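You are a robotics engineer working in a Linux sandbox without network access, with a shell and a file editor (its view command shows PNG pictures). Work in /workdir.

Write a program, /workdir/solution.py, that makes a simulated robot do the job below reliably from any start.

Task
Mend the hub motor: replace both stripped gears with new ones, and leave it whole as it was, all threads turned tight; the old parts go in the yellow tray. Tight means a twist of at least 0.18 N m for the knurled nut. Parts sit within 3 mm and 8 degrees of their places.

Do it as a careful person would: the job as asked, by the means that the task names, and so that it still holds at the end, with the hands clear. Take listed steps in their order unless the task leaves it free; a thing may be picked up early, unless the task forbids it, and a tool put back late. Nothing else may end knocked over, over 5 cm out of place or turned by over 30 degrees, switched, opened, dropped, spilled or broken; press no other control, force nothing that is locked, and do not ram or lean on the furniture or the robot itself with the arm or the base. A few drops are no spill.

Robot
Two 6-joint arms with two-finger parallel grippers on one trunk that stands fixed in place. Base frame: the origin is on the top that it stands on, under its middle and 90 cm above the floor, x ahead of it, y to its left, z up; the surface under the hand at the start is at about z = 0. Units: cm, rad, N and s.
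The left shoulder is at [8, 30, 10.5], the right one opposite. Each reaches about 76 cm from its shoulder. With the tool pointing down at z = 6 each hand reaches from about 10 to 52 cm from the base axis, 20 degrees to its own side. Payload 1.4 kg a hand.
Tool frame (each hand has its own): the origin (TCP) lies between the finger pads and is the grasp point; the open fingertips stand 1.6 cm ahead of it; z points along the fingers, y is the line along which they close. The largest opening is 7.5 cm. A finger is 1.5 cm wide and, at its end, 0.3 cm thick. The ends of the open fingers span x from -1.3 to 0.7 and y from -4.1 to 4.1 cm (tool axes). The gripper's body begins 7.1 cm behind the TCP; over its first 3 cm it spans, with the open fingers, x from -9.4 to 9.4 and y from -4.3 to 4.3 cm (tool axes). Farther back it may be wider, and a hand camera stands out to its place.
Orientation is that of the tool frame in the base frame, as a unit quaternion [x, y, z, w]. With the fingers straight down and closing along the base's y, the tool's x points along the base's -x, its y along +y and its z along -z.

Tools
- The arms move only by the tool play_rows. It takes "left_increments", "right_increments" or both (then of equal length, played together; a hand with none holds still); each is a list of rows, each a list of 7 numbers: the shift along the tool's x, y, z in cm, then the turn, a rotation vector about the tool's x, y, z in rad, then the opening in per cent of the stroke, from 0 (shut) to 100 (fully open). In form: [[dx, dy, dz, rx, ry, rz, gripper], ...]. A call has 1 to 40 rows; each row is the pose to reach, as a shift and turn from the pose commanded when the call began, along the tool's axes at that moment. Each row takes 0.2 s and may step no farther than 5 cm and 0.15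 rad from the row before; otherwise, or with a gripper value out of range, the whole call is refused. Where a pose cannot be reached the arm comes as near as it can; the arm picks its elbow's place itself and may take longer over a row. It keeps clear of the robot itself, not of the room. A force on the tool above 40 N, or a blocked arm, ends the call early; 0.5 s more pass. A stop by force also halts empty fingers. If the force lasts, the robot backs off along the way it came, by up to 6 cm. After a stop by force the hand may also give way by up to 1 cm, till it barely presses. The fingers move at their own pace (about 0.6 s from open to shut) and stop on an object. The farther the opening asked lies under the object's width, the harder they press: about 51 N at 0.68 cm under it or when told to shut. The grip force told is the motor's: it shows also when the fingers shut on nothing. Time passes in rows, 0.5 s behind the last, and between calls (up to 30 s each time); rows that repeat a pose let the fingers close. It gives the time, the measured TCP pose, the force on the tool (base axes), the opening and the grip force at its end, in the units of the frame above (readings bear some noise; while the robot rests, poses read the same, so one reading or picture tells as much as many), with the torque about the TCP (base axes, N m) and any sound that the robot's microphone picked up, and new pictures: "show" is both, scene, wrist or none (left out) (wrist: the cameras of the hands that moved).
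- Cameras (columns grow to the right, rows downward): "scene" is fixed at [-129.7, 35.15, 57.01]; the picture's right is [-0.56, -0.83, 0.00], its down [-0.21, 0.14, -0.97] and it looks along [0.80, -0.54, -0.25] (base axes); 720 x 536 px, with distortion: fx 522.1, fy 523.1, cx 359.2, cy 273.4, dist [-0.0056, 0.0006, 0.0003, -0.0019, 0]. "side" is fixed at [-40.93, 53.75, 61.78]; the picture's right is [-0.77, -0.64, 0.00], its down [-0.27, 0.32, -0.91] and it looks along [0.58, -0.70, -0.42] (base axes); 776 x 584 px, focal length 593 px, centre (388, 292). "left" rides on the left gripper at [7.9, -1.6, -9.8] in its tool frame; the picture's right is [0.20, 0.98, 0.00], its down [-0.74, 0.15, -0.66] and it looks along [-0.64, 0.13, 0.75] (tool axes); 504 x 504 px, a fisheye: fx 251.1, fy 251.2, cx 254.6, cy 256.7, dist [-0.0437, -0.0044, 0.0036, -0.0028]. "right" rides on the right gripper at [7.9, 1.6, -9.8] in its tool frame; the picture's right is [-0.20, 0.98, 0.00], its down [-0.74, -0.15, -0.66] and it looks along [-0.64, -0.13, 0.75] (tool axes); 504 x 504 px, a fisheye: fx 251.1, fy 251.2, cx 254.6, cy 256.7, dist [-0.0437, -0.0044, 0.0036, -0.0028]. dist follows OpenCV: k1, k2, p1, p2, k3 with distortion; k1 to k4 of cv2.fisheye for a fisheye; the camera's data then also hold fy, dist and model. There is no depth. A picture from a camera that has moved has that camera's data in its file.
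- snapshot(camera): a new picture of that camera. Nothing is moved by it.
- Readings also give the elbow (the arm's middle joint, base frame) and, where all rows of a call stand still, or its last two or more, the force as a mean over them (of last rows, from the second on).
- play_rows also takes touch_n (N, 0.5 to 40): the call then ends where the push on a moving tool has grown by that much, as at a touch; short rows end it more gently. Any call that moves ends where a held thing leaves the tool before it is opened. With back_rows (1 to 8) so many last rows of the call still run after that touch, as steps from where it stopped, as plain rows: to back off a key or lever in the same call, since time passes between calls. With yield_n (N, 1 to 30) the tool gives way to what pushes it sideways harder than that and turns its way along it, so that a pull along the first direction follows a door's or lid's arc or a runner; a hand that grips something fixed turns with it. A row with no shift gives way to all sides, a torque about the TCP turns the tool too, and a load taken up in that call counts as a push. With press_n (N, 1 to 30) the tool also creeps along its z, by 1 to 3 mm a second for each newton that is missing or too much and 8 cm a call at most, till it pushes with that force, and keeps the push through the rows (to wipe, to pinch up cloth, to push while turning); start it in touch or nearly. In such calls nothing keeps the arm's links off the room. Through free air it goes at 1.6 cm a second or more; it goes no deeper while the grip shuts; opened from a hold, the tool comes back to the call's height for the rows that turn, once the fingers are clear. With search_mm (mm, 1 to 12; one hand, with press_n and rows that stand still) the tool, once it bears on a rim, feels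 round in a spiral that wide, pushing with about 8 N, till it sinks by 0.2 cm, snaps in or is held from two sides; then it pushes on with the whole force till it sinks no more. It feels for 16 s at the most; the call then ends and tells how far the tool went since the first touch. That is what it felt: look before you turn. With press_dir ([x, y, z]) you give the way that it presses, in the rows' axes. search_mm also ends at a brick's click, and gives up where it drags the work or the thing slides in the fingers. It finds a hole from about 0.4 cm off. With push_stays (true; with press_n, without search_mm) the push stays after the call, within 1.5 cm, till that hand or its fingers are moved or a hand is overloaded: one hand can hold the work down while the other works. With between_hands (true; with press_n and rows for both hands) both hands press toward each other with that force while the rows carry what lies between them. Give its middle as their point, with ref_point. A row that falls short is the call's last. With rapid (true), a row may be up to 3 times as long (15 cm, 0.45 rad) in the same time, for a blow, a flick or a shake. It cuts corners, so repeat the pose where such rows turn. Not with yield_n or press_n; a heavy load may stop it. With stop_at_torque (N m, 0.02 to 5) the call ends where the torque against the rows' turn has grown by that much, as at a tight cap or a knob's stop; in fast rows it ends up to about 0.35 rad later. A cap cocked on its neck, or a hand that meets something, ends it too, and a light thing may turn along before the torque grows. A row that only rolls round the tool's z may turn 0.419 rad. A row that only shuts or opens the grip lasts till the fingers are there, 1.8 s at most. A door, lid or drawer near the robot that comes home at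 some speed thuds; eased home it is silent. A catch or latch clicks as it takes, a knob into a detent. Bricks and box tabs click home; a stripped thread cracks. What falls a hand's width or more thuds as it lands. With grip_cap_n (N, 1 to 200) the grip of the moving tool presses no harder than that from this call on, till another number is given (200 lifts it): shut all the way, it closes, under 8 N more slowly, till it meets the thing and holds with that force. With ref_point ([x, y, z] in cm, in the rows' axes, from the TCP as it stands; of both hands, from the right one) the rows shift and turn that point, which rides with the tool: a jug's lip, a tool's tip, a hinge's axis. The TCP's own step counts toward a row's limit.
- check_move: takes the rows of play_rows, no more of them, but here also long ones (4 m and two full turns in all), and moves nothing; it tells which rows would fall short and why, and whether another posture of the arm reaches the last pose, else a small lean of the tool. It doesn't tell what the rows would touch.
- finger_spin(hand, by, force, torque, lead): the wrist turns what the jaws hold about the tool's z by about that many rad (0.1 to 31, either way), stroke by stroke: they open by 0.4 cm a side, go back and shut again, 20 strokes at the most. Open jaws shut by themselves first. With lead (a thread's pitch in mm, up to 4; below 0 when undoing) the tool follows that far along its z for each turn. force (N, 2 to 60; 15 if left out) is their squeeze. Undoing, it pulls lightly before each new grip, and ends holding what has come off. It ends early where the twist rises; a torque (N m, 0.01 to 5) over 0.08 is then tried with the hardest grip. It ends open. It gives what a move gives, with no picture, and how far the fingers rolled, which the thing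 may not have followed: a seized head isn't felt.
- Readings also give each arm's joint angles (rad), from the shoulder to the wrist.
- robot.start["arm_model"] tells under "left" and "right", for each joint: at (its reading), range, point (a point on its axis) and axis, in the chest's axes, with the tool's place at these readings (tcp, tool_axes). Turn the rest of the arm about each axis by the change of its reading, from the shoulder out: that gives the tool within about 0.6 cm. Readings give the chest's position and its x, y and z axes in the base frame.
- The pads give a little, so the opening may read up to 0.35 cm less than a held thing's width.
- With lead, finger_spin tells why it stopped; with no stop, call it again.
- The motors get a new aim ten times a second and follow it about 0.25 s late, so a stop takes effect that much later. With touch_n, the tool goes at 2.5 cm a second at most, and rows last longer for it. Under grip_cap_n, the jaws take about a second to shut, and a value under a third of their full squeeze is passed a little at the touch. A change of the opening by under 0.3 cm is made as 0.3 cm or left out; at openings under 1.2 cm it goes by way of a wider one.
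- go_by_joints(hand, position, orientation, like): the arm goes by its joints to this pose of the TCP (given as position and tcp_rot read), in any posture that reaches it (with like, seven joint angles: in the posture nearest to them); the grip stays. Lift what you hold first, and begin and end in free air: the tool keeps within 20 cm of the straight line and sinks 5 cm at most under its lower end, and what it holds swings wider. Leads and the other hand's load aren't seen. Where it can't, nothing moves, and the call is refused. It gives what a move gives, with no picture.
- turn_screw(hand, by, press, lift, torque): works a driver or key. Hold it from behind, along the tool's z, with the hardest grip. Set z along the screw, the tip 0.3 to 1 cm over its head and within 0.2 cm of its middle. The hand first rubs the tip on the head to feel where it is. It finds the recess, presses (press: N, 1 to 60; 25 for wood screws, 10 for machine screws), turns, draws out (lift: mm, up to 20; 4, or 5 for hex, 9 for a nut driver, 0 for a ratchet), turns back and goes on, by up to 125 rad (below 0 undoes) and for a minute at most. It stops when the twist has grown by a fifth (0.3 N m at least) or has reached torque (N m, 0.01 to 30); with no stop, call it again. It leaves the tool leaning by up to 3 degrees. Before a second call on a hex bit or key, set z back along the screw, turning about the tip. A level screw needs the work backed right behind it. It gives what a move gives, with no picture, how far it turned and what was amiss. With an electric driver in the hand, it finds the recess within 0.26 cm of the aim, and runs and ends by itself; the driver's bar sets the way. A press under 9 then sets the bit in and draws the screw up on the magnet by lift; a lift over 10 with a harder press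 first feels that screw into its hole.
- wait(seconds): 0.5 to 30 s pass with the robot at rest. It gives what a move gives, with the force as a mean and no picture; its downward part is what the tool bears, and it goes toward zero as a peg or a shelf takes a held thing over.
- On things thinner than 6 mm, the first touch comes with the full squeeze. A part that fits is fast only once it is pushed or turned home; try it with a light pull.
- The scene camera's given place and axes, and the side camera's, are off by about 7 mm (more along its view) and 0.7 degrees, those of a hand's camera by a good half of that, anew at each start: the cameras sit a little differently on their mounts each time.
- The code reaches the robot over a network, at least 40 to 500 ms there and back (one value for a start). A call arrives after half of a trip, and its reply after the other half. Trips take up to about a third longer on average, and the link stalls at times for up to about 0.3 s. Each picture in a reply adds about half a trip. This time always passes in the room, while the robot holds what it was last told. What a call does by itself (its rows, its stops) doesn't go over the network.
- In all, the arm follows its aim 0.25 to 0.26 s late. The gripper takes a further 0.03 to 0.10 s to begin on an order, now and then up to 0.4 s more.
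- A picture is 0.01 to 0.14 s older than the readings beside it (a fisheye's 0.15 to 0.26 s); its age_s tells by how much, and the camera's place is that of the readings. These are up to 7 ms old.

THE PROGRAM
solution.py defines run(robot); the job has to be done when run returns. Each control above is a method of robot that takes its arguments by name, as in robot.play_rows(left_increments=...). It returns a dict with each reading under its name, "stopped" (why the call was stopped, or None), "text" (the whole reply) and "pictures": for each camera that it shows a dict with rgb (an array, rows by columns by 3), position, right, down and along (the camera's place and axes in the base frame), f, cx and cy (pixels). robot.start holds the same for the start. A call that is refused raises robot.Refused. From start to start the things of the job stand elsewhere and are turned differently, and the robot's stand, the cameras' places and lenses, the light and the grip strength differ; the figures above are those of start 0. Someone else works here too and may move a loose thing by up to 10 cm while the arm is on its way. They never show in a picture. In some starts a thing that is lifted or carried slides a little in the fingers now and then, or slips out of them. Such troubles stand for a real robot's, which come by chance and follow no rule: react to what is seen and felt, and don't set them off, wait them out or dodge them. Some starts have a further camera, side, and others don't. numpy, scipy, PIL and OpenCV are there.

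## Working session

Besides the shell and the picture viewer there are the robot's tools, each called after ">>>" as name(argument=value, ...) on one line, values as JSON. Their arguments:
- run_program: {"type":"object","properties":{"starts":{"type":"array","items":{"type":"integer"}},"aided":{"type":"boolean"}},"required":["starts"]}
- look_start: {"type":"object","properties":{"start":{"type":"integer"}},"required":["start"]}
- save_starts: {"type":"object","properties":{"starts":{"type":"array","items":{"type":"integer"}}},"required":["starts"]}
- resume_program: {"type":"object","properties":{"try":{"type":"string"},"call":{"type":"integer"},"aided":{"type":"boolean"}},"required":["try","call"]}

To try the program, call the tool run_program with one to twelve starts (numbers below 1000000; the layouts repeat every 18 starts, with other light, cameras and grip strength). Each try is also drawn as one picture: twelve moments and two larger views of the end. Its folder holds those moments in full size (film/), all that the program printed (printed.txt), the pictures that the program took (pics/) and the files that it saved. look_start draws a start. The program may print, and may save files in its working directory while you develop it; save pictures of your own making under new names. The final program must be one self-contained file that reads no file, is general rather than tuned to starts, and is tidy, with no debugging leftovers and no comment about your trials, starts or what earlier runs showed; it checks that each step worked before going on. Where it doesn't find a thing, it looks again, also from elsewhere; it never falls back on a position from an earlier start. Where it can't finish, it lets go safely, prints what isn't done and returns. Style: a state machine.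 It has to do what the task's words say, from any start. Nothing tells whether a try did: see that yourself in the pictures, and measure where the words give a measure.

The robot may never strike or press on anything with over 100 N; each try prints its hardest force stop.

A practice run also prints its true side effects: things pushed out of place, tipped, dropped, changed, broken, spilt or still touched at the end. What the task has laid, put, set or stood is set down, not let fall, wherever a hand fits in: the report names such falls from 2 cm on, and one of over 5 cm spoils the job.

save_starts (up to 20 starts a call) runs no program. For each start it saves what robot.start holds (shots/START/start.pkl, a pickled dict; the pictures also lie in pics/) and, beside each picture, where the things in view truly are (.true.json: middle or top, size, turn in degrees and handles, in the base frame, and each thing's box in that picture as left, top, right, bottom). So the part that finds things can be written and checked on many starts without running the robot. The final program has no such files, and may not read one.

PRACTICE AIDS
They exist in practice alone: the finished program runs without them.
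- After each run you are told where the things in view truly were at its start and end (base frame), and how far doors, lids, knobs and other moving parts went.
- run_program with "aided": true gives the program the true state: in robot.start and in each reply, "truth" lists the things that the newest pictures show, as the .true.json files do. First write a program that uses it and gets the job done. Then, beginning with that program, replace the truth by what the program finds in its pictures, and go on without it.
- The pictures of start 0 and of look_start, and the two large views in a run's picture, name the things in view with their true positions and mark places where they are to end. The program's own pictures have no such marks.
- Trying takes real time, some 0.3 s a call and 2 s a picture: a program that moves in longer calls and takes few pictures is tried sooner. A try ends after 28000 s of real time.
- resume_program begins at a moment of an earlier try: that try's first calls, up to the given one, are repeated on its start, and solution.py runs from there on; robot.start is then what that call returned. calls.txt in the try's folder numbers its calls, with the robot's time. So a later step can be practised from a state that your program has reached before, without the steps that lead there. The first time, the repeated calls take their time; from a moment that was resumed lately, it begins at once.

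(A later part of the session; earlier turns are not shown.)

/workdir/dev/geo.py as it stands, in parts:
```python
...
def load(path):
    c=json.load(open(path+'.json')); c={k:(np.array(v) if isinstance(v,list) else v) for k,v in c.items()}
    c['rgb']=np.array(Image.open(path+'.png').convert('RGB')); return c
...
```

```bash
cd /workdir/dev; cat src/c_map.py src/d_chain.py
```

```text
# ---------------------------------------------------------------- a map of the room's features

def features(view):
    """SIFT points of a view and their descriptors, scaled so that a dot product tells their likeness."""
    grey = cv2.cvtColor(view.rgb, cv2.COLOR_RGB2GRAY)
    sift = cv2.SIFT_create(contrastThreshold=0.022, enable_precise_upscale=True)
    keys, descriptors = sift.detectAndCompute(grey, None)
    if descriptors is None:
        return np.zeros((0, 2)), np.zeros((0, 128), np.float32)
    uv = np.array([key.pt for key in keys])
    keep = view.shows(uv) & (np.array([key.size for key in keys]) < 14)
    return uv[keep], np.sqrt(descriptors / descriptors.sum(1, keepdims=True))[keep]


def best_pairs(likeness, allowed, ratio):
    """Rows and columns that choose each other, clearly, among the allowed pairs."""
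    score = np.where(allowed, likeness, 0)
    if min(score.shape) < 2:
        return np.zeros(0, int), np.zeros(0, int)
    columns = score.argmax(1)
    second, first = np.partition(score, -2, 1)[:, -2:].T
    rows = np.arange(len(columns))
    good = (score.argmax(0)[columns] == rows) & (first > 0.86) & (1 - first < ratio * (1 - second))
    return rows[good], columns[good]


def pose_slopes(view, pose, points):
    """Pixels of the points, and their derivatives by the points and by a shift and turn of the camera."""
    local = pose.into(points)
    by_point = view.slopes(local) @ pose.R.T
    return view.pixels(local), by_point, np.concatenate([-by_point, np.cross(by_point, (points - pose.p)[:, None])], 2)


class FeatureMap:
    """Feature points in space, from a bundle adjustment that also corrects the poses of the given views."""

    def __init__(self, views):
        found = [features(view) for view in views]
        for gate, ratio, softness in ((0.05, 0.55, (4, 3, 2, 1.5, 1, 1, 0.7, 0.7)), (0.005, 0.7, (1, 0.7, 0.5, 0.5, 0.5))):
            self.points, owner, index, uv, descriptors = self._tracks(views, found, gate, ratio)
            for soft in softness:
                error, firmness = self._adjust(views, owner, index, uv, soft)
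        good = (error < 1.0) & (np.bincount(index, error < 1.0)[index] >= 2)
        self.support = np.bincount(owner[good], minlength=len(views))
        self.index, self.descriptors = index[good], descriptors[good]
        self.covariance = 0.3 ** 2 * np.linalg.inv(firmness)

    @staticmethod
    def _tracks(views, found, gate, ratio):
        """Chains matching features through the views and gives each chain a first place."""
        rays = [view.rays(uv) for view, (uv, _) in zip(views, found)]
        chains = {}
        for i, a in enumerate(views):
            for j, b in enumerate(views[:i]):
                base = b.pose.p - a.pose.p
                if norm(base) < 2:
                    continue
                allowed = np.abs(unit(np.cross(base, rays[i])) @ rays[j].T) < gate
                allowed &= (rays[i] @ unit(base))[:, None] > rays[j] @ unit(base) - gate
                for m, n in zip(*best_pairs(found[i][1] @ found[j][1].T, allowed, ratio)):
                    one, other = chains.get((i, m), {i: m}), chains.get((j, n), {j: n})
                    if not one.keys() & other.keys():
                        joined = {**one, **other}
                        chains.update({key: joined for key in joined.items()})
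        depths = np.geomspace(8, 500, 60)
        points, sightings = [], []
        for chain in {id(chain): chain for chain in chains.values() if len(chain) >= 3}.values():
            eyes = np.array([views[i].pose.p for i in chain])
            towards = np.array([rays[i][m] for i, m in chain.items()])
            places = eyes[0] + depths[:, None] * towards[0]
            misfit = norm(unit(places[:, None] - eyes) - towards).mean(1)
            if misfit.min() < gate + 0.01:
                sightings += [(i, len(points), m) for i, m in chain.items()]
                points.append(places[misfit.argmin()])
        if len(points) < 60:
            raise Setback("too few features to correct the arm's readings by")
        owner, index, _ = np.array(sightings).T
        return (np.array(points), owner, index, np.array([found[i][0][m] for i, _, m in sightings]),
                np.array([found[i][1][m] for i, _, m in sightings]))

    def _adjust(self, views, owner, index, uv, soft):
        """One robust step of the bundle adjustment."""
        n, m = len(views), len(self.points)
        cameras, camera_pull = np.zeros((n, 6, n, 6)), np.zeros((n, 6))
        firmness, point_pull = np.tile(np.eye(3) * 1e-6, (m, 1, 1)), np.zeros((m, 3))
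        link, error = np.zeros((m, n, 6, 3)), np.zeros(len(uv))
        prior = np.array([0.1] * 3 + [1.0] * 3)
        for i, view in enumerate(views):
            mine = owner == i
            k = index[mine]
            pixels, by_point, by_pose = pose_slopes(view, view.pose, self.points[k])
            r = pixels - uv[mine]
            error[mine] = norm(r)
            w = 1 / (1 + (norm(r) / soft) ** 2)
            cameras[i, :, i] = np.einsum("k,kai,kaj->ij", w, by_pose, by_pose) + np.diag(prior)
            camera_pull[i] = np.einsum("k,kai,ka->i", w, by_pose, r) + prior * view.told.way_to(view.pose)
            firmness[k] += np.einsum("k,kai,kaj->kij", w, by_point, by_point)
            point_pull[k] += np.einsum("k,kai,ka->ki", w, by_point, r)
            link[k, i] = np.einsum("k,kai,kaj->kij", w, by_pose, by_point)
        link = link.reshape(m, 6 * n, 3)
        loose = np.linalg.inv(firmness)
        gain = link @ loose
        reduced = cameras.reshape(6 * n, 6 * n) - np.tensordot(gain, link, ([0, 2], [0, 2]))
        step = -np.linalg.solve(reduced, camera_pull.ravel() - np.einsum("kij,kj->i", gain, point_pull))
        shift = -np.einsum("kij,kj->ki", loose, point_pull + step @ link)
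        most = 0.3 * norm(self.points - views[0].pose.p)
        self.points += shift * np.minimum(1, most / (norm(shift) + 1e-9))[:, None]
        for view, way in zip(views, step.reshape(n, 6)):
            view.pose = view.pose.moved(way[:3], way[3:])
        return error, firmness

    def reframe(self, views, pivot, rotation, scale):
        """Turns and scales the map and its views about a point."""
        self.points = pivot + scale * (self.points - pivot) @ rotation.T
        self.covariance = rotation @ self.covariance @ rotation.T
        for view in views:
            view.pose = Pose(pivot + scale * rotation @ (view.pose.p - pivot), rotation @ view.pose.R)

    def locate(self, view, spread):
        """Corrects view.pose, good to about spread (shifts, turns), by the map; tells how many points agreed."""
        uv, descriptors = features(view)
        expected = view.project(self.points)[self.index]
        near = np.abs(uv[:, None] - expected).max(2) < 10
        rows, columns = best_pairs(descriptors @ self.descriptors.T, near, 1.01)
        if len(rows) < 12:
            return 0
        uv, index = uv[rows], self.index[columns]
        pose, prior = view.pose, np.repeat(spread, 3) ** -2.0
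        for soft in (12, 6, 3, 2, 2):
            pixels, by_point, by_pose = pose_slopes(view, pose, self.points[index])
            trust = np.linalg.inv(by_point @ self.covariance[index] @ by_point.transpose(0, 2, 1) + 0.3 ** 2 * np.eye(2))
            r = pixels - uv
            misfit = np.einsum("ka,kab,kb->k", r, trust, r)
            weighted = (trust @ by_pose) / (1 + misfit / soft ** 2)[:, None, None]
            way = -np.linalg.solve(np.einsum("kai,kaj->ij", weighted, by_pose) + np.diag(prior),
                                   np.einsum("kai,ka->i", weighted, r) + prior * view.pose.way_to(pose))
            pose = pose.moved(way[:3], way[3:])
        agreed = int((misfit < 9).sum())
        if agreed >= 12:
            view.pose = pose
        return agreed


# ---------------------------------------------------------------- the arm's kinematics

JOINTS = [0, 1, 3, 4, 5, 6]
LINK_WEIGHTS = np.array([0.0, 13.7, 9.8, 4.4, 3.9, 6.9])


class Chain:
    """Kinematics as the motors read them, and a fitted model of where the tool truly is."""

    # The errors: each joint's offset, sag and slack, the base's shift and lean, the tool's shift.
    SPREAD = np.r_[[0.03] * 6, [0.0, 0.002, 0.003, 0.005, 0.012, 0.02], [0.0005] * 6, [1.5] * 3, [0.02] * 3, [0.1] * 3]
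    USUAL = np.r_[[0.0] * 6, [0.0, 0.001, 0.002, 0.004, 0.011, 0.012], [-0.0026] + [-0.0003] * 5, [0.0] * 9]

    def __init__(self, start, side):
        model = start["arm_model"][side]
        chest = Pose(start["chest position"], orthonormal(np.array(start["chest axes"], float).T))
        self.rest = np.array(model["at"])[JOINTS]
        self.limits = np.array(model["range"])[JOINTS]
        self.pivots = chest.out(np.array(model["point"])[JOINTS])
        self.axes = unit(np.array(model["axis"])[JOINTS]) @ chest.R.T
        self.tool = chest @ Pose(model["tcp"], orthonormal(np.array(model["tool_axes"], float).T))
        self.errors = self.USUAL.copy()

    def forward(self, q):
        """The tool's pose, and the joints' axes and pivots."""
        frame, axes, pivots = Pose(np.zeros(3)), [], []
        for axis, pivot, angle in zip(self.axes, self.pivots, q - self.rest):
            axes.append(frame.R @ axis)
            pivots.append(frame.out(pivot))
            rotation = turn(axis * angle)
            frame = frame @ Pose(pivot - rotation @ pivot, rotation)
        return frame @ self.tool, np.array(axes), np.array(pivots)

    def read(self, q):
        return self.forward(q)[0]

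    def jacobian(self, q):
        pose, axes, pivots = self.forward(q)
        return np.vstack([np.cross(axes, pose.p - pivots).T, axes.T])

    def gravity(self, q):
        """Rough torques of the links' weights on the joints, in N m."""
        pose, axes, pivots = self.forward(q)
        middles = np.array([pivots[1], pivots[1:3].mean(0), pivots[2:4].mean(0), pivots[4], pivots[5], pose.out([0, 0, -10])])
        levers = np.cross(middles - pivots[:, None], -UP)
        return (np.einsum("jlk,jk->jl", levers, axes) * np.triu(np.ones((6, 6)))) @ LINK_WEIGHTS / 100

    def true(self, q, play, errors=None):
        """Where the tool truly is; play tells for each joint (-1 to 1) which way it moved last."""
        e = self.errors if errors is None else errors
        pose = self.read(q + e[:6] + e[6:12] * self.gravity(q) + e[12:18] * play) @ Pose(e[24:])
        lean = turn(e[21:24])
        return Pose(self.pivots[0] + e[18:21] + lean @ (pose.p - self.pivots[0]), lean @ pose.R)

    def solve(self, goal, q, model):
        """Joint angles near q for which model(q) is the goal; at a joint's end the place wins over the turn."""
        low, high = self.limits[:, 0] + 0.012, self.limits[:, 1] - 0.012
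        weight = np.repeat([1.0, 2.0], 3)
        for _ in range(30):
            jacobian, miss = self.jacobian(q) * weight[:, None], model(q).way_to(goal) * weight
            step = np.linalg.solve(jacobian.T @ jacobian + 1e-4 * np.eye(6), jacobian.T @ miss)
            jacobian *= ~((q <= low) & (step < 0) | (q >= high) & (step > 0))
            step = np.linalg.solve(jacobian.T @ jacobian + 1e-4 * np.eye(6), jacobian.T @ miss)
            q = np.clip(q + step * min(1, 0.4 / (np.abs(step).max() + 1e-9)), low, high)
            if np.abs(step).max() < 2e-4:
                break
        return q
```

```bash
cd /workdir/dev; cat src/e_hand.py src/f_calibrate.py
```

```text
# ---------------------------------------------------------------- the hand

STROKE = 7.5
POINTING_DOWN = np.diag([-1.0, 1.0, -1.0])
FRICTION = np.array([0.003, 0.005, 0.004, 0.004, 0.003, 0.005])


class Hand:
    """The left hand. Its poses are true ones: the readings, corrected by the chain's model and the last picture."""

    def __init__(self, robot):
        self.robot = robot
        self.chain = Chain(robot.start, "left")
        self.q = np.array(robot.start["left_joint angles"])[JOINTS]
        self.play = np.zeros(6)
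        self._note(robot.start)
        self.told_mount = self.mount = self.read.inverse() @ View(robot.start["pictures"]["left"]).told
        self.fix = np.zeros(6)
        self.map = None
        self.order = self.q
        self.opening = self.width
        self.in_step = False

    def _note(self, reply):
        q = np.array(reply["left_joint angles"])[JOINTS]
        self.read = Pose(reply["left_position"], Rotation.from_quat(reply["left_tcp_rot"]).as_matrix())
        miss = np.r_[self.read.p - self.chain.read(q).p, 0, 0, 0]
        q = q + 0.5 * np.linalg.lstsq(self.chain.jacobian(q), miss, rcond=1e-3)[0]
        self._track(q)
        self.width, self.squeeze = reply["left_width"], reply["left_grasp_force"]
        self.force, self.torque = np.array(reply["left_force"]), np.array(reply["left_ft_torque"])
        self.stopped = reply.get("stopped")

    def _track(self, q):
        self.play = np.clip(self.play + (q - self.q) / 0.0026, -1, 1)
        self.q = q

    def _model(self, q, play=None):
        return self.chain.true(q, self.play if play is None else play).moved(self.fix[:3], self.fix[3:])

    @property
    def pose(self):
        return self._model(self.q)

    @property
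    def aim(self):
        """The pose that the standing order asks for."""
        return self._model(self.order)

    @property
    def shoulder(self):
        return self.chain.pivots[0]

    def stance(self, point, lean=0.0, roll=0.0):
        """A pose that points down, leaning outward; at no roll the camera is on the shoulder's side."""
        facing = turn_z(bearing(np.asarray(point) - self.shoulder))
        return Pose(point, facing @ turn([0, -lean, 0]) @ turn_z(roll) @ POINTING_DOWN)

    def joints_for(self, goal):
        """The joint angles of a pose, or None where it is out of reach."""
        first = np.array([-bearing(goal.p - self.shoulder), 0.3, 1.4, 1.2, 1.57, 0.0])
        q = self.chain.solve(goal, first, self._model)
        miss = self._model(q).way_to(goal)
        return q if norm(miss[:3]) < 0.05 and norm(miss[3:]) < 0.2 * DEG else None

    def play_orders(self, orders, opening=None, **options):
        """Plays a list of joint angles as rows."""
        self.opening = self.opening if opening is None else float(np.clip(opening, 0, STROKE))
        for first in range(0, len(orders), 40):
            part, origin = orders[first:first + 40], self.chain.read(self.order)
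            ways = [origin.inverse() @ self.chain.read(q) for q in part]
            rows = [[*way.p.tolist(), *turn_vector(way.R).tolist(), 100 * self.opening / STROKE] for way in ways]
            reply = self.robot.play_rows(left_increments=rows, **options)
            if not reply["stopped"]:
                for q in part:
                    self._track(np.clip(self.q, q - FRICTION, q + FRICTION))
            self._note(reply)
            self.order = part[-1]
            dev.motion(self, reply)  # dev
            if self.stopped or any("out of reach" in key for key in reply):
                self.order, self.in_step = self.q, False
                return False
        return True

    def path(self, goals, pace):
        """Joint angles along straight lines through the goals; pace is the length of a row, in cm."""
        q, here, orders = self.order, self.aim, []
        for goal in goals:
            way = here.way_to(goal)
            count = max(1, int(np.ceil(max(norm(way[:3]) / pace, norm(way[3:]) / min(0.13, 0.2 * pace)))))
            for k in range(1, count + 1):
                q = self.chain.solve(here.towards(goal, k / count), q, self._model)
                orders.append(q)
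            here = goal
            if norm(self._model(q).p - goal.p) > 0.3:
                raise Setback("a pose is out of reach")
        return orders

    def move(self, *goals, pace=2.5, opening=None, rest=1, **options):
        """Goes through the goals; tells whether it got to the end without a stop."""
        orders = self.path(goals, pace)
        return self.play_orders(orders + orders[-1:] * rest, opening, **options)

    def resume(self):
        """Gives the arm a known order again after a stop. The hand has to be in free air."""
        if not self.in_step:
            pose, like = self.chain.read(self.q), np.insert(self.q, 2, 0.0)
            self.order, self.in_step = self.q, True
            self._note(self.robot.go_by_joints(hand="left", position=pose.p.tolist(), like=like.tolist(),
                                               orientation=Rotation.from_matrix(pose.R).as_quat().tolist()))

    def settle(self, goal, within=0.04, tries=6):
        """Nudges the joints against their friction till the tool rests at the goal; tells how far off it is."""
        for _ in range(tries):
            if norm(self.pose.p - goal.p) < within and norm(self.pose.way_to(goal)[3:]) < 0.6 * DEG:
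                break
            wanted = self.chain.solve(goal, self.q, self._model)
            for _ in range(2):
                play = np.clip(self.play + (wanted - self.q) / 0.0026, -1, 1)
                wanted = (wanted + self.chain.solve(goal, wanted, lambda q: self._model(q, play))) / 2
            change = wanted - self.q
            order = np.clip(self.order + change, wanted - 2 * FRICTION, wanted + 2 * FRICTION)
            self.play_orders([order] * 2)
        return norm(self.pose.p - goal.p)

    def grip(self, opening, cap=200):
        self.play_orders([self.order] * (6 if cap < 200 else 2), opening, grip_cap_n=cap)

    def look(self):
        """A new picture; where the map knows the surroundings, it also corrects the hand's pose."""
        view = View(self.robot.snapshot(camera="left")["pictures"]["left"])
        view.q = self.chain.solve(view.told @ self.told_mount.inverse(), self.q, self.chain.read)
        view.play, view.width = self.play, self.width
        view.pose = self.chain.true(view.q, self.play) @ self.mount
        view.agreed = 0
        if self.map:
            view.hidden = gripper_shadow(view, self.mount)
            before = view.pose  # dev
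            view.agreed = self.map.locate(view, (0.06, 0.002))
            dev.note("look", view.agreed, before.way_to(view.pose) * [10, 10, 10, 57, 57, 57])  # dev
            self.fix = self.chain.true(self.q, self.play).way_to(view.pose @ self.mount.inverse())
        view.tool = view.pose @ self.mount.inverse()
        dev.view(view)  # dev
        return view


# ---------------------------------------------------------------- calibration

# A finger's outline as the camera sees it, in tool axes, y counted outward from the pad.
FINGER = np.array([[-3.26, 0.12, -1.69], [-1.81, 0.02, -0.06], [-0.49, 0.02, 1.40], [0.68, 0.02, 1.36],
                   [0.61, 0.28, 1.26], [0.64, 0.74, -1.39], [0.65, 1.53, -3.32]])
FINGER_ROOT = np.array([[-5.0, 0.0, -5.0], [-5.0, 0.0, -8.0], [0.9, 0.0, -7.2], [0.7, 2.3, -7.2], [0.7, 2.3, -5.0]])
TIP = 1.45


def finger_outline(width):
    """Points on the outlines of both fingers, and the directions along and out of them."""
    points, along, outward = [], [], []
    for side in (-1, 1):
        corners = (FINGER + [0, width / 2, 0]) * [1, side, 1]
        for k, count in enumerate((8, 4, 3, 1, 8, 8)):
            edge = corners[k + 1] - corners[k]
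            points += [corners[k] + edge * (n + 1) / (count + 1) for n in range(count)]
            along += [unit(edge)] * count
            outward += [[0.8, 0, 0.6] if k == 3 else [0, side * np.sign(k - 3), 0]] * count
    return np.array(points), np.array(along), np.array(outward, float)


def gripper_shadow(view, mount, margin=3):
    """The pixels that the gripper covers."""
    shadow = np.zeros(view.rgb.shape[:2], np.uint8)
    for side in (-1, 1):
        corners = (np.r_[FINGER, FINGER_ROOT] + [0, view.width / 2, 0]) * [1, side, 1]
        for piece in (corners[1:6], corners[[0, 1, 5, 6]], corners[[0, 6, 7, 8, 9, 10, 11]]):
            cv2.fillConvexPoly(shadow, cv2.convexHull(view.pixels(mount.into(piece)).round().astype(np.int32)), 1)
    for body in ([[x, y, z] for x in (-6, 0.6) for y in (-4.3, 0, 4.3) for z in (-7.2, -9.8)],
                 [[x, y, z] for x in (-7, -2) for y in (-3, 3) for z in (-10, -20)]):
        cv2.fillConvexPoly(shadow, cv2.convexHull(view.pixels(mount.into(body)).round().astype(np.int32)), 1)
    return cv2.dilate(shadow, np.ones((2 * margin + 1,) * 2, np.uint8)) > 0


def mount_by_fingers(views, mount):
    """Shifts and rolls the camera's mount till the open fingers show where they are."""
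    bright = np.percentile([view.rgb.max(2) for view in views], 75, axis=0)
    image = cv2.GaussianBlur(np.log(bright + 10).astype(np.float32), (0, 0), 1.5)
    view, steps = views[0], np.arange(-1.8, 1.81, 0.1)
    points, _, outward = finger_outline(view.width)
    shifts = np.stack(np.meshgrid(steps, steps, steps[::2]), -1).reshape(-1, 1, 3)
    outside, inside = (view.colours(view.pixels(mount.into(points + k * outward) - shifts), image) for k in (0.12, -0.12))
    mount = mount.moved(mount.R @ shifts[(outside - inside).mean(1).argmax(), 0])

    def outline(x, view):
        points, along, outward = finger_outline(view.width)
        moved = mount.moved(x[:3], [0, 0, x[3]])
        return moved.into(points), along @ moved.R, outward @ moved.R, np.ones(len(points), bool), -np.ones(len(points))

    x, share, _ = fit_outline(views, outline, [0.5, 0.5, 0.5, 0.01], (4, 3, 2, 1.5))
    if share < 0.5:
        raise Setback("the fingers' outline was not found")
    return mount.moved(x[:3], [0, 0, x[3]])


def fit_chain(chain, views, mount):
    """Fits the chain's errors to the views' poses, and the mount's turn about the fingertips; gives the mount."""
    tips = Pose([0.3, 0.0, 1.0])
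    spread = np.r_[chain.SPREAD, 0.007, 0.007]

    def parts(x):
        e = x * spread
        return chain.USUAL + e[:-2], tips.moved(0, [*e[-2:], 0]) @ tips.inverse() @ mount

    def residuals(x):
        errors, moved = parts(x)
        return np.ravel([(chain.true(view.q, view.play, errors) @ moved).way_to(view.pose) / np.repeat([0.025, 0.001], 3)
                         for view in views])

    x = gauss_newton(residuals, gauss_newton(residuals, 0 * spread, 3), 3, 3)
    dev.note("chain rms", residuals(x).reshape(-1, 6).std(0), "errors", np.degrees(parts(x)[0][:6]), "mount", (x * spread)[24:])  # dev
    if residuals(x).std() > 3:
        raise Setback("the pictures do not agree with the arm's readings")
    chain.errors, mount = parts(x)
    return mount


COVER_FACE = 5.42     # radius of the cover's flat top
NUT_OVER_FACE = 2.9   # height of the nut's middle over it
FACE_HEIGHT = 9.2     # rough height of it over the bench


def blobs(mask, least):
    """The pixels (column, row) of each patch of the mask, largest first."""
    count, labels, stats, _ = cv2.connectedComponentsWithStats(mask.astype(np.uint8))
    return [np.argwhere(labels == k)[:, ::-1] for k in sorted(range(1, count), key=lambda k: -stats[k, 4])
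            if stats[k, 4] >= least]


def fit_face(views, guess, spread, reaches):
    """Fits the rim of the cover's flat top: gives its shift, lean and growth, and the share of it that was seen."""
    angles = np.arange(60) * np.pi / 30

    def outline(x, view):
        axes = view.pose.R.T @ turn([x[3], x[4], 0])
        outward = heading(angles) @ axes.T
        points = view.pose.into(guess + x[:3]) + outward * COVER_FACE * (1 + x[5])
        return points, heading(angles + np.pi / 2) @ axes.T, outward, np.ones(60, bool), np.ones(60)

    return fit_outline(views, outline, spread, reaches)


def spot_motor(view):
    """The middle of the cover's top, found as a wide pale disc under a red nut; None if there is none."""
    r, g, b = np.moveaxis(cv2.GaussianBlur(view.rgb, (0, 0), 1).astype(float), 2, 0)
    best, most = None, 36
    for patch in blobs((r > 1.9 * np.maximum(g, b)) & (r > 50), 120)[:8]:
        for height in (-1.5, 0, 1.5):
            nut = view.on_level(patch.mean(0), FACE_HEIGHT + NUT_OVER_FACE + height)
            area = len(patch) * (norm(nut - view.pose.p) / view.focal[0]) ** 2
            if 4 < area < 13:
                x, _, count = fit_face([view], nut - NUT_OVER_FACE * UP, [0.5, 0.5, 0.5, 0.04, 0.04, 0.001], (10, 7, 4, 3, 2))
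                dev.note("motor?", nut, area, count, x[:3])  # dev
                if count > most and norm(x[:3]) < 3.5:
                    best, most = nut - NUT_OVER_FACE * UP + x[:3], count
    return best


def find_motor(hand):
    for swing in (-40, -15, -60, 15, 45, -30):
        hand.move(hand.stance(at_height(hand.shoulder + 32 * heading(swing * DEG), 22), 22 * DEG, 10 * DEG))
        face = spot_motor(hand.look())
        if face is not None:
            return face
    raise GiveUp("the motor was not found")


def calibrate(hand, face):
    """Looks at the motor from all round and corrects the hand's readings by it; gives the cover's top and the views."""
    tour = [((0, 0, 19), 14, -45), ((0, 0, 17.5), 11, 20), ((0, 0, 18.5), 12, 85), ((-4, -8, 17.5), 13, 40),
            ((-8, 4, 18), 6, 30), ((-9, 12, 13), 0, 55), ((2, 16, 12), 0, -25), ((-5, 26, 12), 0, -45),
            ((-3, 32, 14), 5, 30), ((-4, 24, 14), 0, 5), ((-6, 15, 17), 25, -10), ((-5, 8, 17), 8, -20)]
    views = []
    for (x, y, z), lean, roll in tour:
        hand.move(hand.stance([face[0] + x, face[1] + y, z], lean * DEG, roll * DEG), rest=2)
        views.append(hand.look())
    mount = mount_by_fingers(views, hand.mount)
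    for view in views:
        view.hidden = gripper_shadow(view, mount)
    room = FeatureMap(views)
    for view in views[1], views[0], views[2], views[4]:
        guess = spot_motor(view)
        if guess is not None:
            x, share, _ = fit_face(views, guess, [1, 1, 1, 0.03, 0.03, 0.01], (12, 8, 5, 3, 2, 2))
            dev.note("face", guess + x[:3], np.degrees(x[3:5]), x[5], share, "map", len(room.points), room.support)  # dev
            if share > 0.6:
                break
    else:
        raise Setback("the motor's cover could not be measured")
    face = guess + x[:3]
    room.reframe(views, face, turn([x[3], x[4], 0]).T, 1 / (1 + x[5]))
    for view in views:
        view.hidden = np.zeros_like(view.hidden)
    for _ in range(2):
        mount = fit_chain(hand.chain, views, mount_by_fingers(views, mount))
    for view in views:
        view.hidden = gripper_shadow(view, mount)
    hand.mount, hand.map = mount, room
    return face, views
```

```bash
cd /workdir/dev; cat src/g_shapes.py; cat build.py devtools.py lib.py xlib.py x5.py v.py
```

```text
# ---------------------------------------------------------------- the parts' shapes

ALWAYS, NEAR, FAR = 0, 1, -1
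PIN_CIRCLE = 3.0
PLANET_TEETH, RING_TEETH = 14, 38


def circle(radius, z, side=ALWAYS, sign=0, middle=(0, 0, 0), hollow=False):
    """Edge points, each as a row: place, direction along, direction out of the material, side, sign.

    side tells whether an edge counts always, or only where its wall faces the camera (NEAR) or not (FAR);
    sign is 1 where the material is brighter than what lies beside it, and 0 where it may be either.
    """
    count = int(np.clip(14 * radius + 8, 10, 60))
    angles = np.arange(count) * 2 * np.pi / count
    return np.c_[np.add(middle, radius * heading(angles) + z * UP), heading(angles + np.pi / 2),
                 heading(angles) * (-1 if hollow else 1), np.tile([side, sign], (count, 1))]


def flanks(count, first, root, tip, z, side):
    """Edge points on the flanks of teeth; root and tip are each a radius and half the tooth's width there."""
    rows = []
    for angle in first + np.arange(count) * 2 * np.pi / count:
        for hand in (-1, 1):
            start, end = (turn_z(angle) @ [radius, hand * half, z] for radius, half in (root, tip))
            along = unit(end - start)
            outward = np.cross(UP, along) * hand * np.sign(tip[0] - root[0])
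            rows += [[*(start + share * (end - start)), *along, *outward, side, 1] for share in (0.4, 0.7)]
    return np.array(rows)


class Shape:
    """A part as a stack of drums (radius, bottom, top) about its z axis, and the edges by which it is seen."""

    def __init__(self, drums, edges, period=None):
        self.drums, self.edges, self.period = np.array(drums, float), np.vstack(edges), period
        self.radius, self.height = self.drums[:, 0].max(), self.drums[:, 2].max()
        self.hub, self.shoulder = self.drums[-1, :2]

    def hides(self, points, eye):
        """Which points (in the part's frame) lie behind it for the eye."""
        way = eye - points
        hidden = np.zeros(len(points), bool)
        nearest = -(points[:, :2] * way[:, :2]).sum(1) / ((way[:, :2] ** 2).sum(1) + 1e-9)
        for radius, bottom, top in self.drums:
            ends = np.sort((np.array([bottom + 0.03, top - 0.03]) - points[:, 2:]) / (way[:, 2:] + 1e-9), 1)
            share = np.clip(nearest, np.maximum(ends[:, 0], 0), ends[:, 1])
            hidden |= (ends[:, 1] > 0) & (norm((points + share[:, None] * way)[:, :2]) < radius - 0.05)
        return hidden

    def outline(self, pose, view, screens=()):
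        """The part's edges for fit_outline; screens are (shape, pose) of things that may stand before it."""
        points, along, outward, (side, sign) = self.edges[:, :3], self.edges[:, 3:6], self.edges[:, 6:9], self.edges[:, 9:].T
        eye = pose.into(view.pose.p)
        facing = (outward * unit(eye - points)).sum(1)
        counts = np.select([side == NEAR, side == FAR], [facing > 0.15, facing < 0.05], True) & ~self.hides(points, eye)
        counts &= (eye[2] > points[:, 2]) | (facing > 0)
        for shape, place in screens:
            counts &= ~shape.hides(place.into(pose.out(points)), place.into(view.pose.p))
        seen = view.pose.inverse() @ pose
        return seen.out(points), along @ seen.R.T, outward @ seen.R.T, counts, sign

    def fit(self, views, pose, spread, reaches=(4, 3, 2, 1.5), axes=None, screens=()):
        """The pose that fits the pictures, and the share of the edges found. spread: shifts and turns in the axes."""
        axes = np.eye(3) if axes is None else axes
        grip = Pose([0, 0, (self.shoulder + self.height) / 2])

        def placed(x):
            return (pose @ grip).moved(axes @ x[:3], axes @ x[3:]) @ grip.inverse()

        x, share, count = fit_outline(views, lambda x, view: self.outline(placed(x), view, screens), spread, reaches)
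        return placed(x), share if count >= 12 else 0.0


PINS = PIN_CIRCLE * heading(np.arange(3) * 2 * np.pi / 3)
NUT = Shape([(1.45, 0, 1.06)], [circle(1.45, 1.06), circle(1.45, 0, NEAR), circle(0.6, 1.06, hollow=True)])
SPACER = Shape([(1.17, 0, 1.0)], [circle(1.15, 1.0), circle(1.17, 0, NEAR), circle(0.65, 1.0, hollow=True)])
COVER = Shape([(5.8, 0, 1.6), (COVER_FACE, 1.6, 2.4), (1.82, 2.4, 3.6)],
              [circle(COVER_FACE, 2.4), circle(5.8, 0, NEAR), circle(1.82, 3.62), circle(0.65, 3.62, hollow=True)])
RETAINER = Shape([(3.9, 0, 0.3), (1.22, 0.3, 1.3)],
                 [circle(3.9, 0.3, FAR), circle(3.9, 0, NEAR), circle(1.22, 1.3), circle(1.22, 0.3, NEAR),
                  circle(0.65, 1.3, hollow=True)] + [circle(0.42, 0.3, middle=pin, hollow=True) for pin in PINS],
                 2 * np.pi / 3)
GEAR = Shape([(1.45, 0, 1.0), (1.0, 1.0, 2.0)],
             [circle(1.0, 2.0), circle(0.4, 2.0, sign=1, hollow=True), flanks(PLANET_TEETH, 0, (1.45, 0.22), (1.95, 0.07), 1.0, FAR)],
             2 * np.pi / PLANET_TEETH)
AXLE = Shape([(0.7, 6.4, 12.9)], [circle(0.55, 12.85)])
SHELL = Shape([(6.2, 1.6, 5.4)],
              [circle(5.8, 6.8, FAR), circle(5.1, 6.8, hollow=True), flanks(RING_TEETH, 0, (5.05, 0.22), (4.5, 0.08), 6.4, ALWAYS)])
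import sys,glob,re
# build.py dev <script>  |  build.py final
src=''.join(open(f).read() for f in sorted(glob.glob('/workdir/dev/src/*.py')))
if sys.argv[1]=='final':
    out=''.join(l for l in src.splitlines(True) if not l.rstrip().endswith('# dev'))
else:
    out=src+'\n'+open('/workdir/dev/devtools.py').read()+'\n'+open(sys.argv[2]).read()
    for a in sys.argv[3:]: out+='\n'+a+'\n'
compile(out,'solution.py','exec')
open('/workdir/solution.py','w').write(out)
import pickle, os, copy, time
np.set_printoptions(suppress=True, precision=2, linewidth=220)
class Dev:
    def __init__(s): s.calls=0; s.f=None; s.views=[]; s.t=0; s.truth=None; s.quiet=False; s.keep={}
    def note(s,*a):
        if s.quiet: return print(*a)
        if s.f is None: s.f=open('dev.txt','a')
        print(f'[{s.calls} {s.t:.0f}s]',*[round(float(x),3) if isinstance(x,(float,np.floating)) else x for x in a],file=s.f,flush=True)
    def motion(s,h,r):
        e=h.aim.way_to(h.pose)
        extra={k:v for k,v in r.items() if not k.startswith(('left_','right_','chest','left joints','right joints')) and k not in ('stopped','text','time_s','pictures','truth')}
        s.note('  at',h.pose.p,'lag',e[:3]*10,np.degrees(e[3:]).round(1),'F',h.force,'Tz',h.torque[2],'w',h.width,h.squeeze,h.stopped or '',extra or '')
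    def view(s,v):
        v.number=len(s.views); v.call=s.calls; v.truth=s.truth; s.views.append(v); s.note('  view',v.number)
    def pack(s,o):
        return pickle.dumps(o)
    def dump(s):
        with open('views.pkl','wb') as f: pickle.dump([flat(v) for v in s.views],f)
        with open('keep.pkl','wb') as f: pickle.dump(flat(s.keep),f)
    def checkpoint(s,job,name=''):
        with open(f'state_{s.calls}.pkl','wb') as f: pickle.dump(flat(job),f)
        s.note('CHECKPOINT',s.calls,name)
    def restore(s,path,robot):
        s.calls=int(path.split('_')[-1][:-4]); return unflat(pickle.load(open(path,'rb')),robot)
def flat(o):
    if isinstance(o,Recorder): return {'__robot':1}
    if isinstance(o,dict): return {k:flat(v) for k,v in o.items()}
    if isinstance(o,(list,tuple)): return type(o)(flat(v) for v in o)
    if callable(o) and hasattr(o,'__self__'): return {'__method':o.__name__}
    if type(o).__name__ in globals() and hasattr(o,'__dict__'): return {'__class':type(o).__name__,'d':flat(o.__dict__)}
    return o
def unflat(o,robot=None):
    if isinstance(o,dict):
        if '__robot' in o: return robot
        if '__class' in o:
            x=object.__new__(globals()[o['__class']]); x.__dict__.update(unflat(o['d'],robot)); return x
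        return {k:unflat(v,robot) for k,v in o.items()}
    if isinstance(o,(list,tuple)): return type(o)(unflat(v,robot) for v in o)
    return o
class Recorder:
    def __init__(s,robot): s._r=robot; s.start=robot.start; s.Refused=robot.Refused
    def __getattr__(s,name):
        f=getattr(s._r,name)
        def call(**k):
            r=f(**k); dev.calls+=1; dev.t=r.get('time_s',dev.t)
            if r.get('truth'): dev.truth=r['truth']
            return r
        return call
def truth_of(name,truth=None):
    t=truth or dev.truth or []
    if isinstance(t,dict): t=t.get('things',[])
    return [{k:v for k,v in x.items() if k not in('box','name')} for x in t if name in x['name']]
dev=Dev()
import glob,pickle,time,os
_here='/workdir/dev/src/'
for _f in sorted(glob.glob(_here+'*.py')): exec(compile(open(_f).read(),_f,'exec'))
np.set_printoptions(suppress=True,precision=3,linewidth=200)
from PIL import Image
def save(im,name='m'): Image.fromarray(np.ascontiguousarray(im)).save(f'/workdir/pics/{name}.png')
def grid(ims,cols):
    h=max(i.shape[0] for i in ims); w=max(i.shape[1] for i in ims); rows=(len(ims)+cols-1)//cols
    W=np.zeros((h*rows,w*cols,3),np.uint8)
    for k,i in enumerate(ims): W[(k//cols)*h:(k//cols)*h+i.shape[0],(k%cols)*w:(k%cols)*w+i.shape[1]]=i
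    return W
def overlay(view,uv,s=4,box=None,col=(0,255,0),centre=None,text=None):
    uv=np.asarray(uv).reshape(-1,2)
    im=cv2.resize(view.rgb,None,fx=s,fy=s,interpolation=cv2.INTER_CUBIC)
    for u in (uv+.5)*s-.5: cv2.circle(im,(int(round(u[0])),int(round(u[1]))),1,col,-1)
    if box:
        c=(uv.min(0)+uv.max(0))/2*s if centre is None else np.array(centre)*s
        im=cv2.getRectSubPix(im,(box,box),(float(c[0]),float(c[1])))
    im=np.ascontiguousarray(im[::-1,::-1])
    if text: cv2.putText(im,str(text),(4,16),0,.5,(255,255,0),1)
    return im
exec(compile(open('/workdir/dev/devtools.py').read(),'devtools','exec')); dev.quiet=True
def rundir(run): return run if '/' in run else sorted(glob.glob(f'/workdir/runs/{run}*'))[-1]
def load_views(run): return unflat(pickle.load(open(rundir(run)+'/views.pkl','rb')))
def load_state(run,n=None):
    fs=sorted(glob.glob(rundir(run)+'/state_*.pkl'),key=lambda f:int(f.split('_')[-1][:-4]))
    return unflat(pickle.load(open(fs[-1] if n is None else rundir(run)+f'/state_{n}.pkl','rb')))
def rect(v,c,half,step,R=np.eye(3)):
    g=np.arange(half,-half,-step); X,Y=np.meshgrid(g,g,indexing='ij'); G=np.stack([X,Y,0*X],-1)@R.T+c
    return v.colours(v.project(G)).clip(0,255).astype(np.uint8)
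def circle_fit(V,c,r,z,arc=None,reach=(3,2,2,1.5),sign=0,n=48,sp=(.1,.1,.2,.15)):
    a=np.arange(n)*2*np.pi/n
    def ol(x,v):
        cc=np.array([c[0]+x[0],c[1]+x[1],z+x[2]]); h=heading(a); ok=np.ones(n,bool)
        near=h@unit(at_height(v.pose.p-cc,0))
        if arc=='near': ok=near>.2
        if arc=='far': ok=near<-.0
        return v.pose.into(cc+h*(r+x[3])),heading(a+np.pi/2)@v.pose.R,h@v.pose.R,ok,np.full(n,sign)
    x,s,k=fit_outline(V,ol,sp,reach)
    return np.array([c[0]+x[0],c[1]+x[1],z+x[2],r+x[3]]),s
def show(v,shape,pose,s=5,box=400,screens=(),text=None):
    p,_,_,ok,_=shape.outline(pose,v,screens); uv=v.pixels(p); ok=ok&v.shows(uv)
    return overlay(v,uv[ok],s,box,centre=v.project(pose.out([0,0,shape.height/2+(3.7 if shape is SHELL else 0)])),text=text)
def tilt(P): return np.degrees(np.arccos(np.clip(P.R[2,2],-1,1)))
def yaw(P): return np.degrees(bearing(P.R[:,0]))
def grasp(hand,p,lean,roll):
    R=hand.stance(p,0,roll*DEG).R@turn([0,-lean*DEG,0])
    return Pose(p-R@[0.1,0,0.9],R)
def up(P,z): return P.moved([0,0,z])
def put(hand,goal,over=.35,opening=1.2):
    hand.move(up(goal,1.0)); hand.look(); hand.move(up(goal,.3),pace=.5); hand.move(up(goal,-over),pace=.3); dev.note('PUT at',hand.pose.p[2]-goal.p[2])
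    hand.look(); hand.move(Pose(hand.pose.p,goal.R)); hand.grip(hand.width+opening); hand.move(up(goal,4),pace=1); hand.look()
def take(hand,goal,width,cap,high=3):
    hand.move(up(goal,high),opening=width+1.3); hand.look(); hand.move(goal,pace=1); hand.look(); hand.settle(goal,.06,3); hand.grip(0,cap); hand.look()
def grasp(hand,p,lean,roll):
    R=hand.stance(p,0,roll*DEG).R@turn([0,-lean*DEG,0])
    return Pose(p-R@[0.1,0,0.9],R)
def up(P,z): return P.moved([0,0,z])
def put(hand,goal,over=.35,opening=1.2):
    hand.move(up(goal,1.0)); hand.look(); hand.move(up(goal,.3),pace=.5); hand.move(up(goal,-over),pace=.3); dev.note('PUT at',hand.pose.p[2]-goal.p[2])
    hand.look(); hand.move(Pose(hand.pose.p,goal.R)); hand.grip(hand.width+opening); hand.move(up(goal,4),pace=1); hand.look()
def take(hand,goal,width,cap,high=3):
    hand.move(up(goal,high),opening=width+1.3); hand.look(); hand.move(goal,pace=1); hand.look(); hand.settle(goal,.06,3); hand.grip(0,cap); hand.look()
def run(robot):
    robot=Recorder(robot)
    try:
        S=dev.restore('/workdir/runs/009_start0/state_193.pkl',robot); hand,face=S['hand'],S['face']
        b=face[2]-9.2; ax=lambda z:at_height(face,b+z)-[.1,0,0]
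        hand.move(grasp(hand,ax(14),15,0))
        g=grasp(hand,ax(8.45),15,0); take(hand,g,2.4,25)
        hand.move(up(g,1),pace=.3); hand.look(); hand.move(up(g,6.3),pace=.7); hand.look(); dev.note(truth_of('retainer'))
        hand.move(grasp(hand,[30,30,15],15,0),grasp(hand,[25,47,8],15,0)); put(hand,grasp(hand,np.array([25,47,b+1.05]),15,0)); dev.note(truth_of('retainer'))
        hand.move(hand.stance([28,35,16],12*DEG,0))
        for roll,lean in ((-100,0),(-50,5),(0,8),(50,5),(100,0)):
            hand.move(hand.stance(ax(14.8),lean*DEG,roll*DEG),opening=7.5); hand.look()
        for roll,lean,d in ((40,0,3),(0,0,3),(-40,0,3)):
            p=hand.stance(ax(14),10*DEG,roll*DEG); hand.move(p.moved(-d*at_height(p.R[:,0],0))); hand.look()
        dev.note(truth_of('gear'))
        dev.checkpoint(S)
    finally:
        dev.dump()
from lib import *
import sys
# v.py run numbers [box scale cols] : crops round the fingertips
V=load_views(sys.argv[1]); ns=eval('['+sys.argv[2]+']') if sys.argv[2]!='all' else range(len(V))
box=int(sys.argv[3]) if len(sys.argv)>3 else 504; s=float(sys.argv[4]) if len(sys.argv)>4 else .8; cols=int(sys.argv[5]) if len(sys.argv)>5 else 4
ims=[]
for n in ns:
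    v=V[n]; c=(252,252) if box>=500 else (254,205)
    im=cv2.getRectSubPix(v.rgb,(box,box),(c[0]-.5,c[1]-.5))[::-1,::-1]
    im=np.ascontiguousarray(cv2.resize(im,None,fx=s,fy=s,interpolation=cv2.INTER_CUBIC if s>1 else cv2.INTER_AREA)); cv2.putText(im,str(v.number),(4,16),0,.6,(255,255,0),2); ims.append(im)
save(grid(ims,min(cols,len(ims))))
```

```bash
cd /workdir/dev; cat f12.py; python v.py 010 all 300 1.0 5; ls /workdir/runs; ls /workdir/shots | head -30; python - <<'E'
import json
d=json.load(open('/workdir/shots/0/'+[f for f in __import__('os').listdir('/workdir/shots/0') if f.endswith('true.json')][0])) if any(f.endswith('true.json') for f in __import__('os').listdir('/workdir/shots/0')) else None
print(d)
E
ls /workdir/shots/0 /workdir/shots/0/*
```

```text
from lib import *
V10=load_views('010'); V9=load_views('009'); V6=load_views('006'); S=load_state('010'); face=S['face']; b=face[2]-9.2; m=S['hand'].mount
for v in V6: v.hidden=gripper_shadow(v,m)
M=Pose([31.98,6.38,b],turn_z(-90*DEG)); ims=[]
sc=[(AXLE,M)]+[(Shape([(2,0,1),(1,1,2)],[circle(1,1)]),M@Pose(p+[0,0,5.4])) for p in PINS]
for v in V10[8:]:
    P,s=SHELL.fit([v],M,[.1,.1,.01,1e-4,1e-4,.02],(3,2,1.5),screens=sc); print('shell',P.p,round(yaw(P),2),round(s,2))
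ims+=[show(v,SHELL,P,2.7,400,sc)]
P,s=SHELL.fit(V10[8:],M,[.1,.1,.1,.01,.01,.02],(3,2,1.5),screens=sc); print('shell all',P.p,yaw(P),tilt(P),s)
for g,y in (([23.63,15,b+1.2],-175),([38.3,15.9,b+1.2],86)):
    G,s=GEAR.fit(V6[1:13],Pose(g,turn_z((y+180/14)*DEG)),[.1,.1,.1,.02,.02,.05]); print('gear',G.p,yaw(G)-180/14,tilt(G),s)
    for v in V6[1:13]:
        P,s=GEAR.fit([v],G,[.1,.1,.01,1e-4,1e-4,.05],(2,1.5)); print('   ',(P.p-G.p)[:2]*10,round(yaw(P)-yaw(G),1),round(s,2),end='')
    print(); ims.append(show(V6[6 if y<0 else 7],GEAR,G,7))
for sh,VV,k0,ks,P in [(NUT,V9,1,[0,1],Pose([22.2,35.8,b])),(SPACER,V9,6,[6,7,8,9],Pose([32,6.38,b+10.4])),(COVER,V9,14,[14,15,16,17,18,19],Pose([32,6.38,b+6.8])),(RETAINER,V10,2,[2,3,4,5,6],Pose([32,6.38,b+7.4],M.R))]:
    H=VV[k0].tool.inverse()@P
    for k in ks:
        v=VV[k]; P,s=sh.fit([v],v.tool@H,[.2,.1,.03,.02,.03,.05],axes=v.tool.R); w=H.way_to(v.tool.inverse()@P); print(k,w[:3]*10,np.degrees(w[3:]),round(s,2),(v.tool.inverse()@P).out([0,0,sh.height-.5]))
        if k in (ks[0],ks[-1]): ims.append(show(v,sh,P,6 if sh.radius<2 else 2))
save(grid(ims,4))
002_start0
003_start0
003_start3
004_start1
004_start2
004_start4
004_start5
004_start6
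004_start7
005_start0
005_start4
006_start0
007_start0
008_start0
009_start0
010_start0
0
1
10
11
12
13
14
15
16
17
2
3
4
5
6
7
8
9
None
/workdir/shots/0/start.pkl

/workdir/shots/0:
pics
start.pkl

/workdir/shots/0/pics:
000_left.json
000_left.png
000_left.true.json
000_right.json
000_right.png
000_right.true.json
000_scene.json
000_scene.png
000_scene.true.json
000_side.json
000_side.png
000_side.true.json
```

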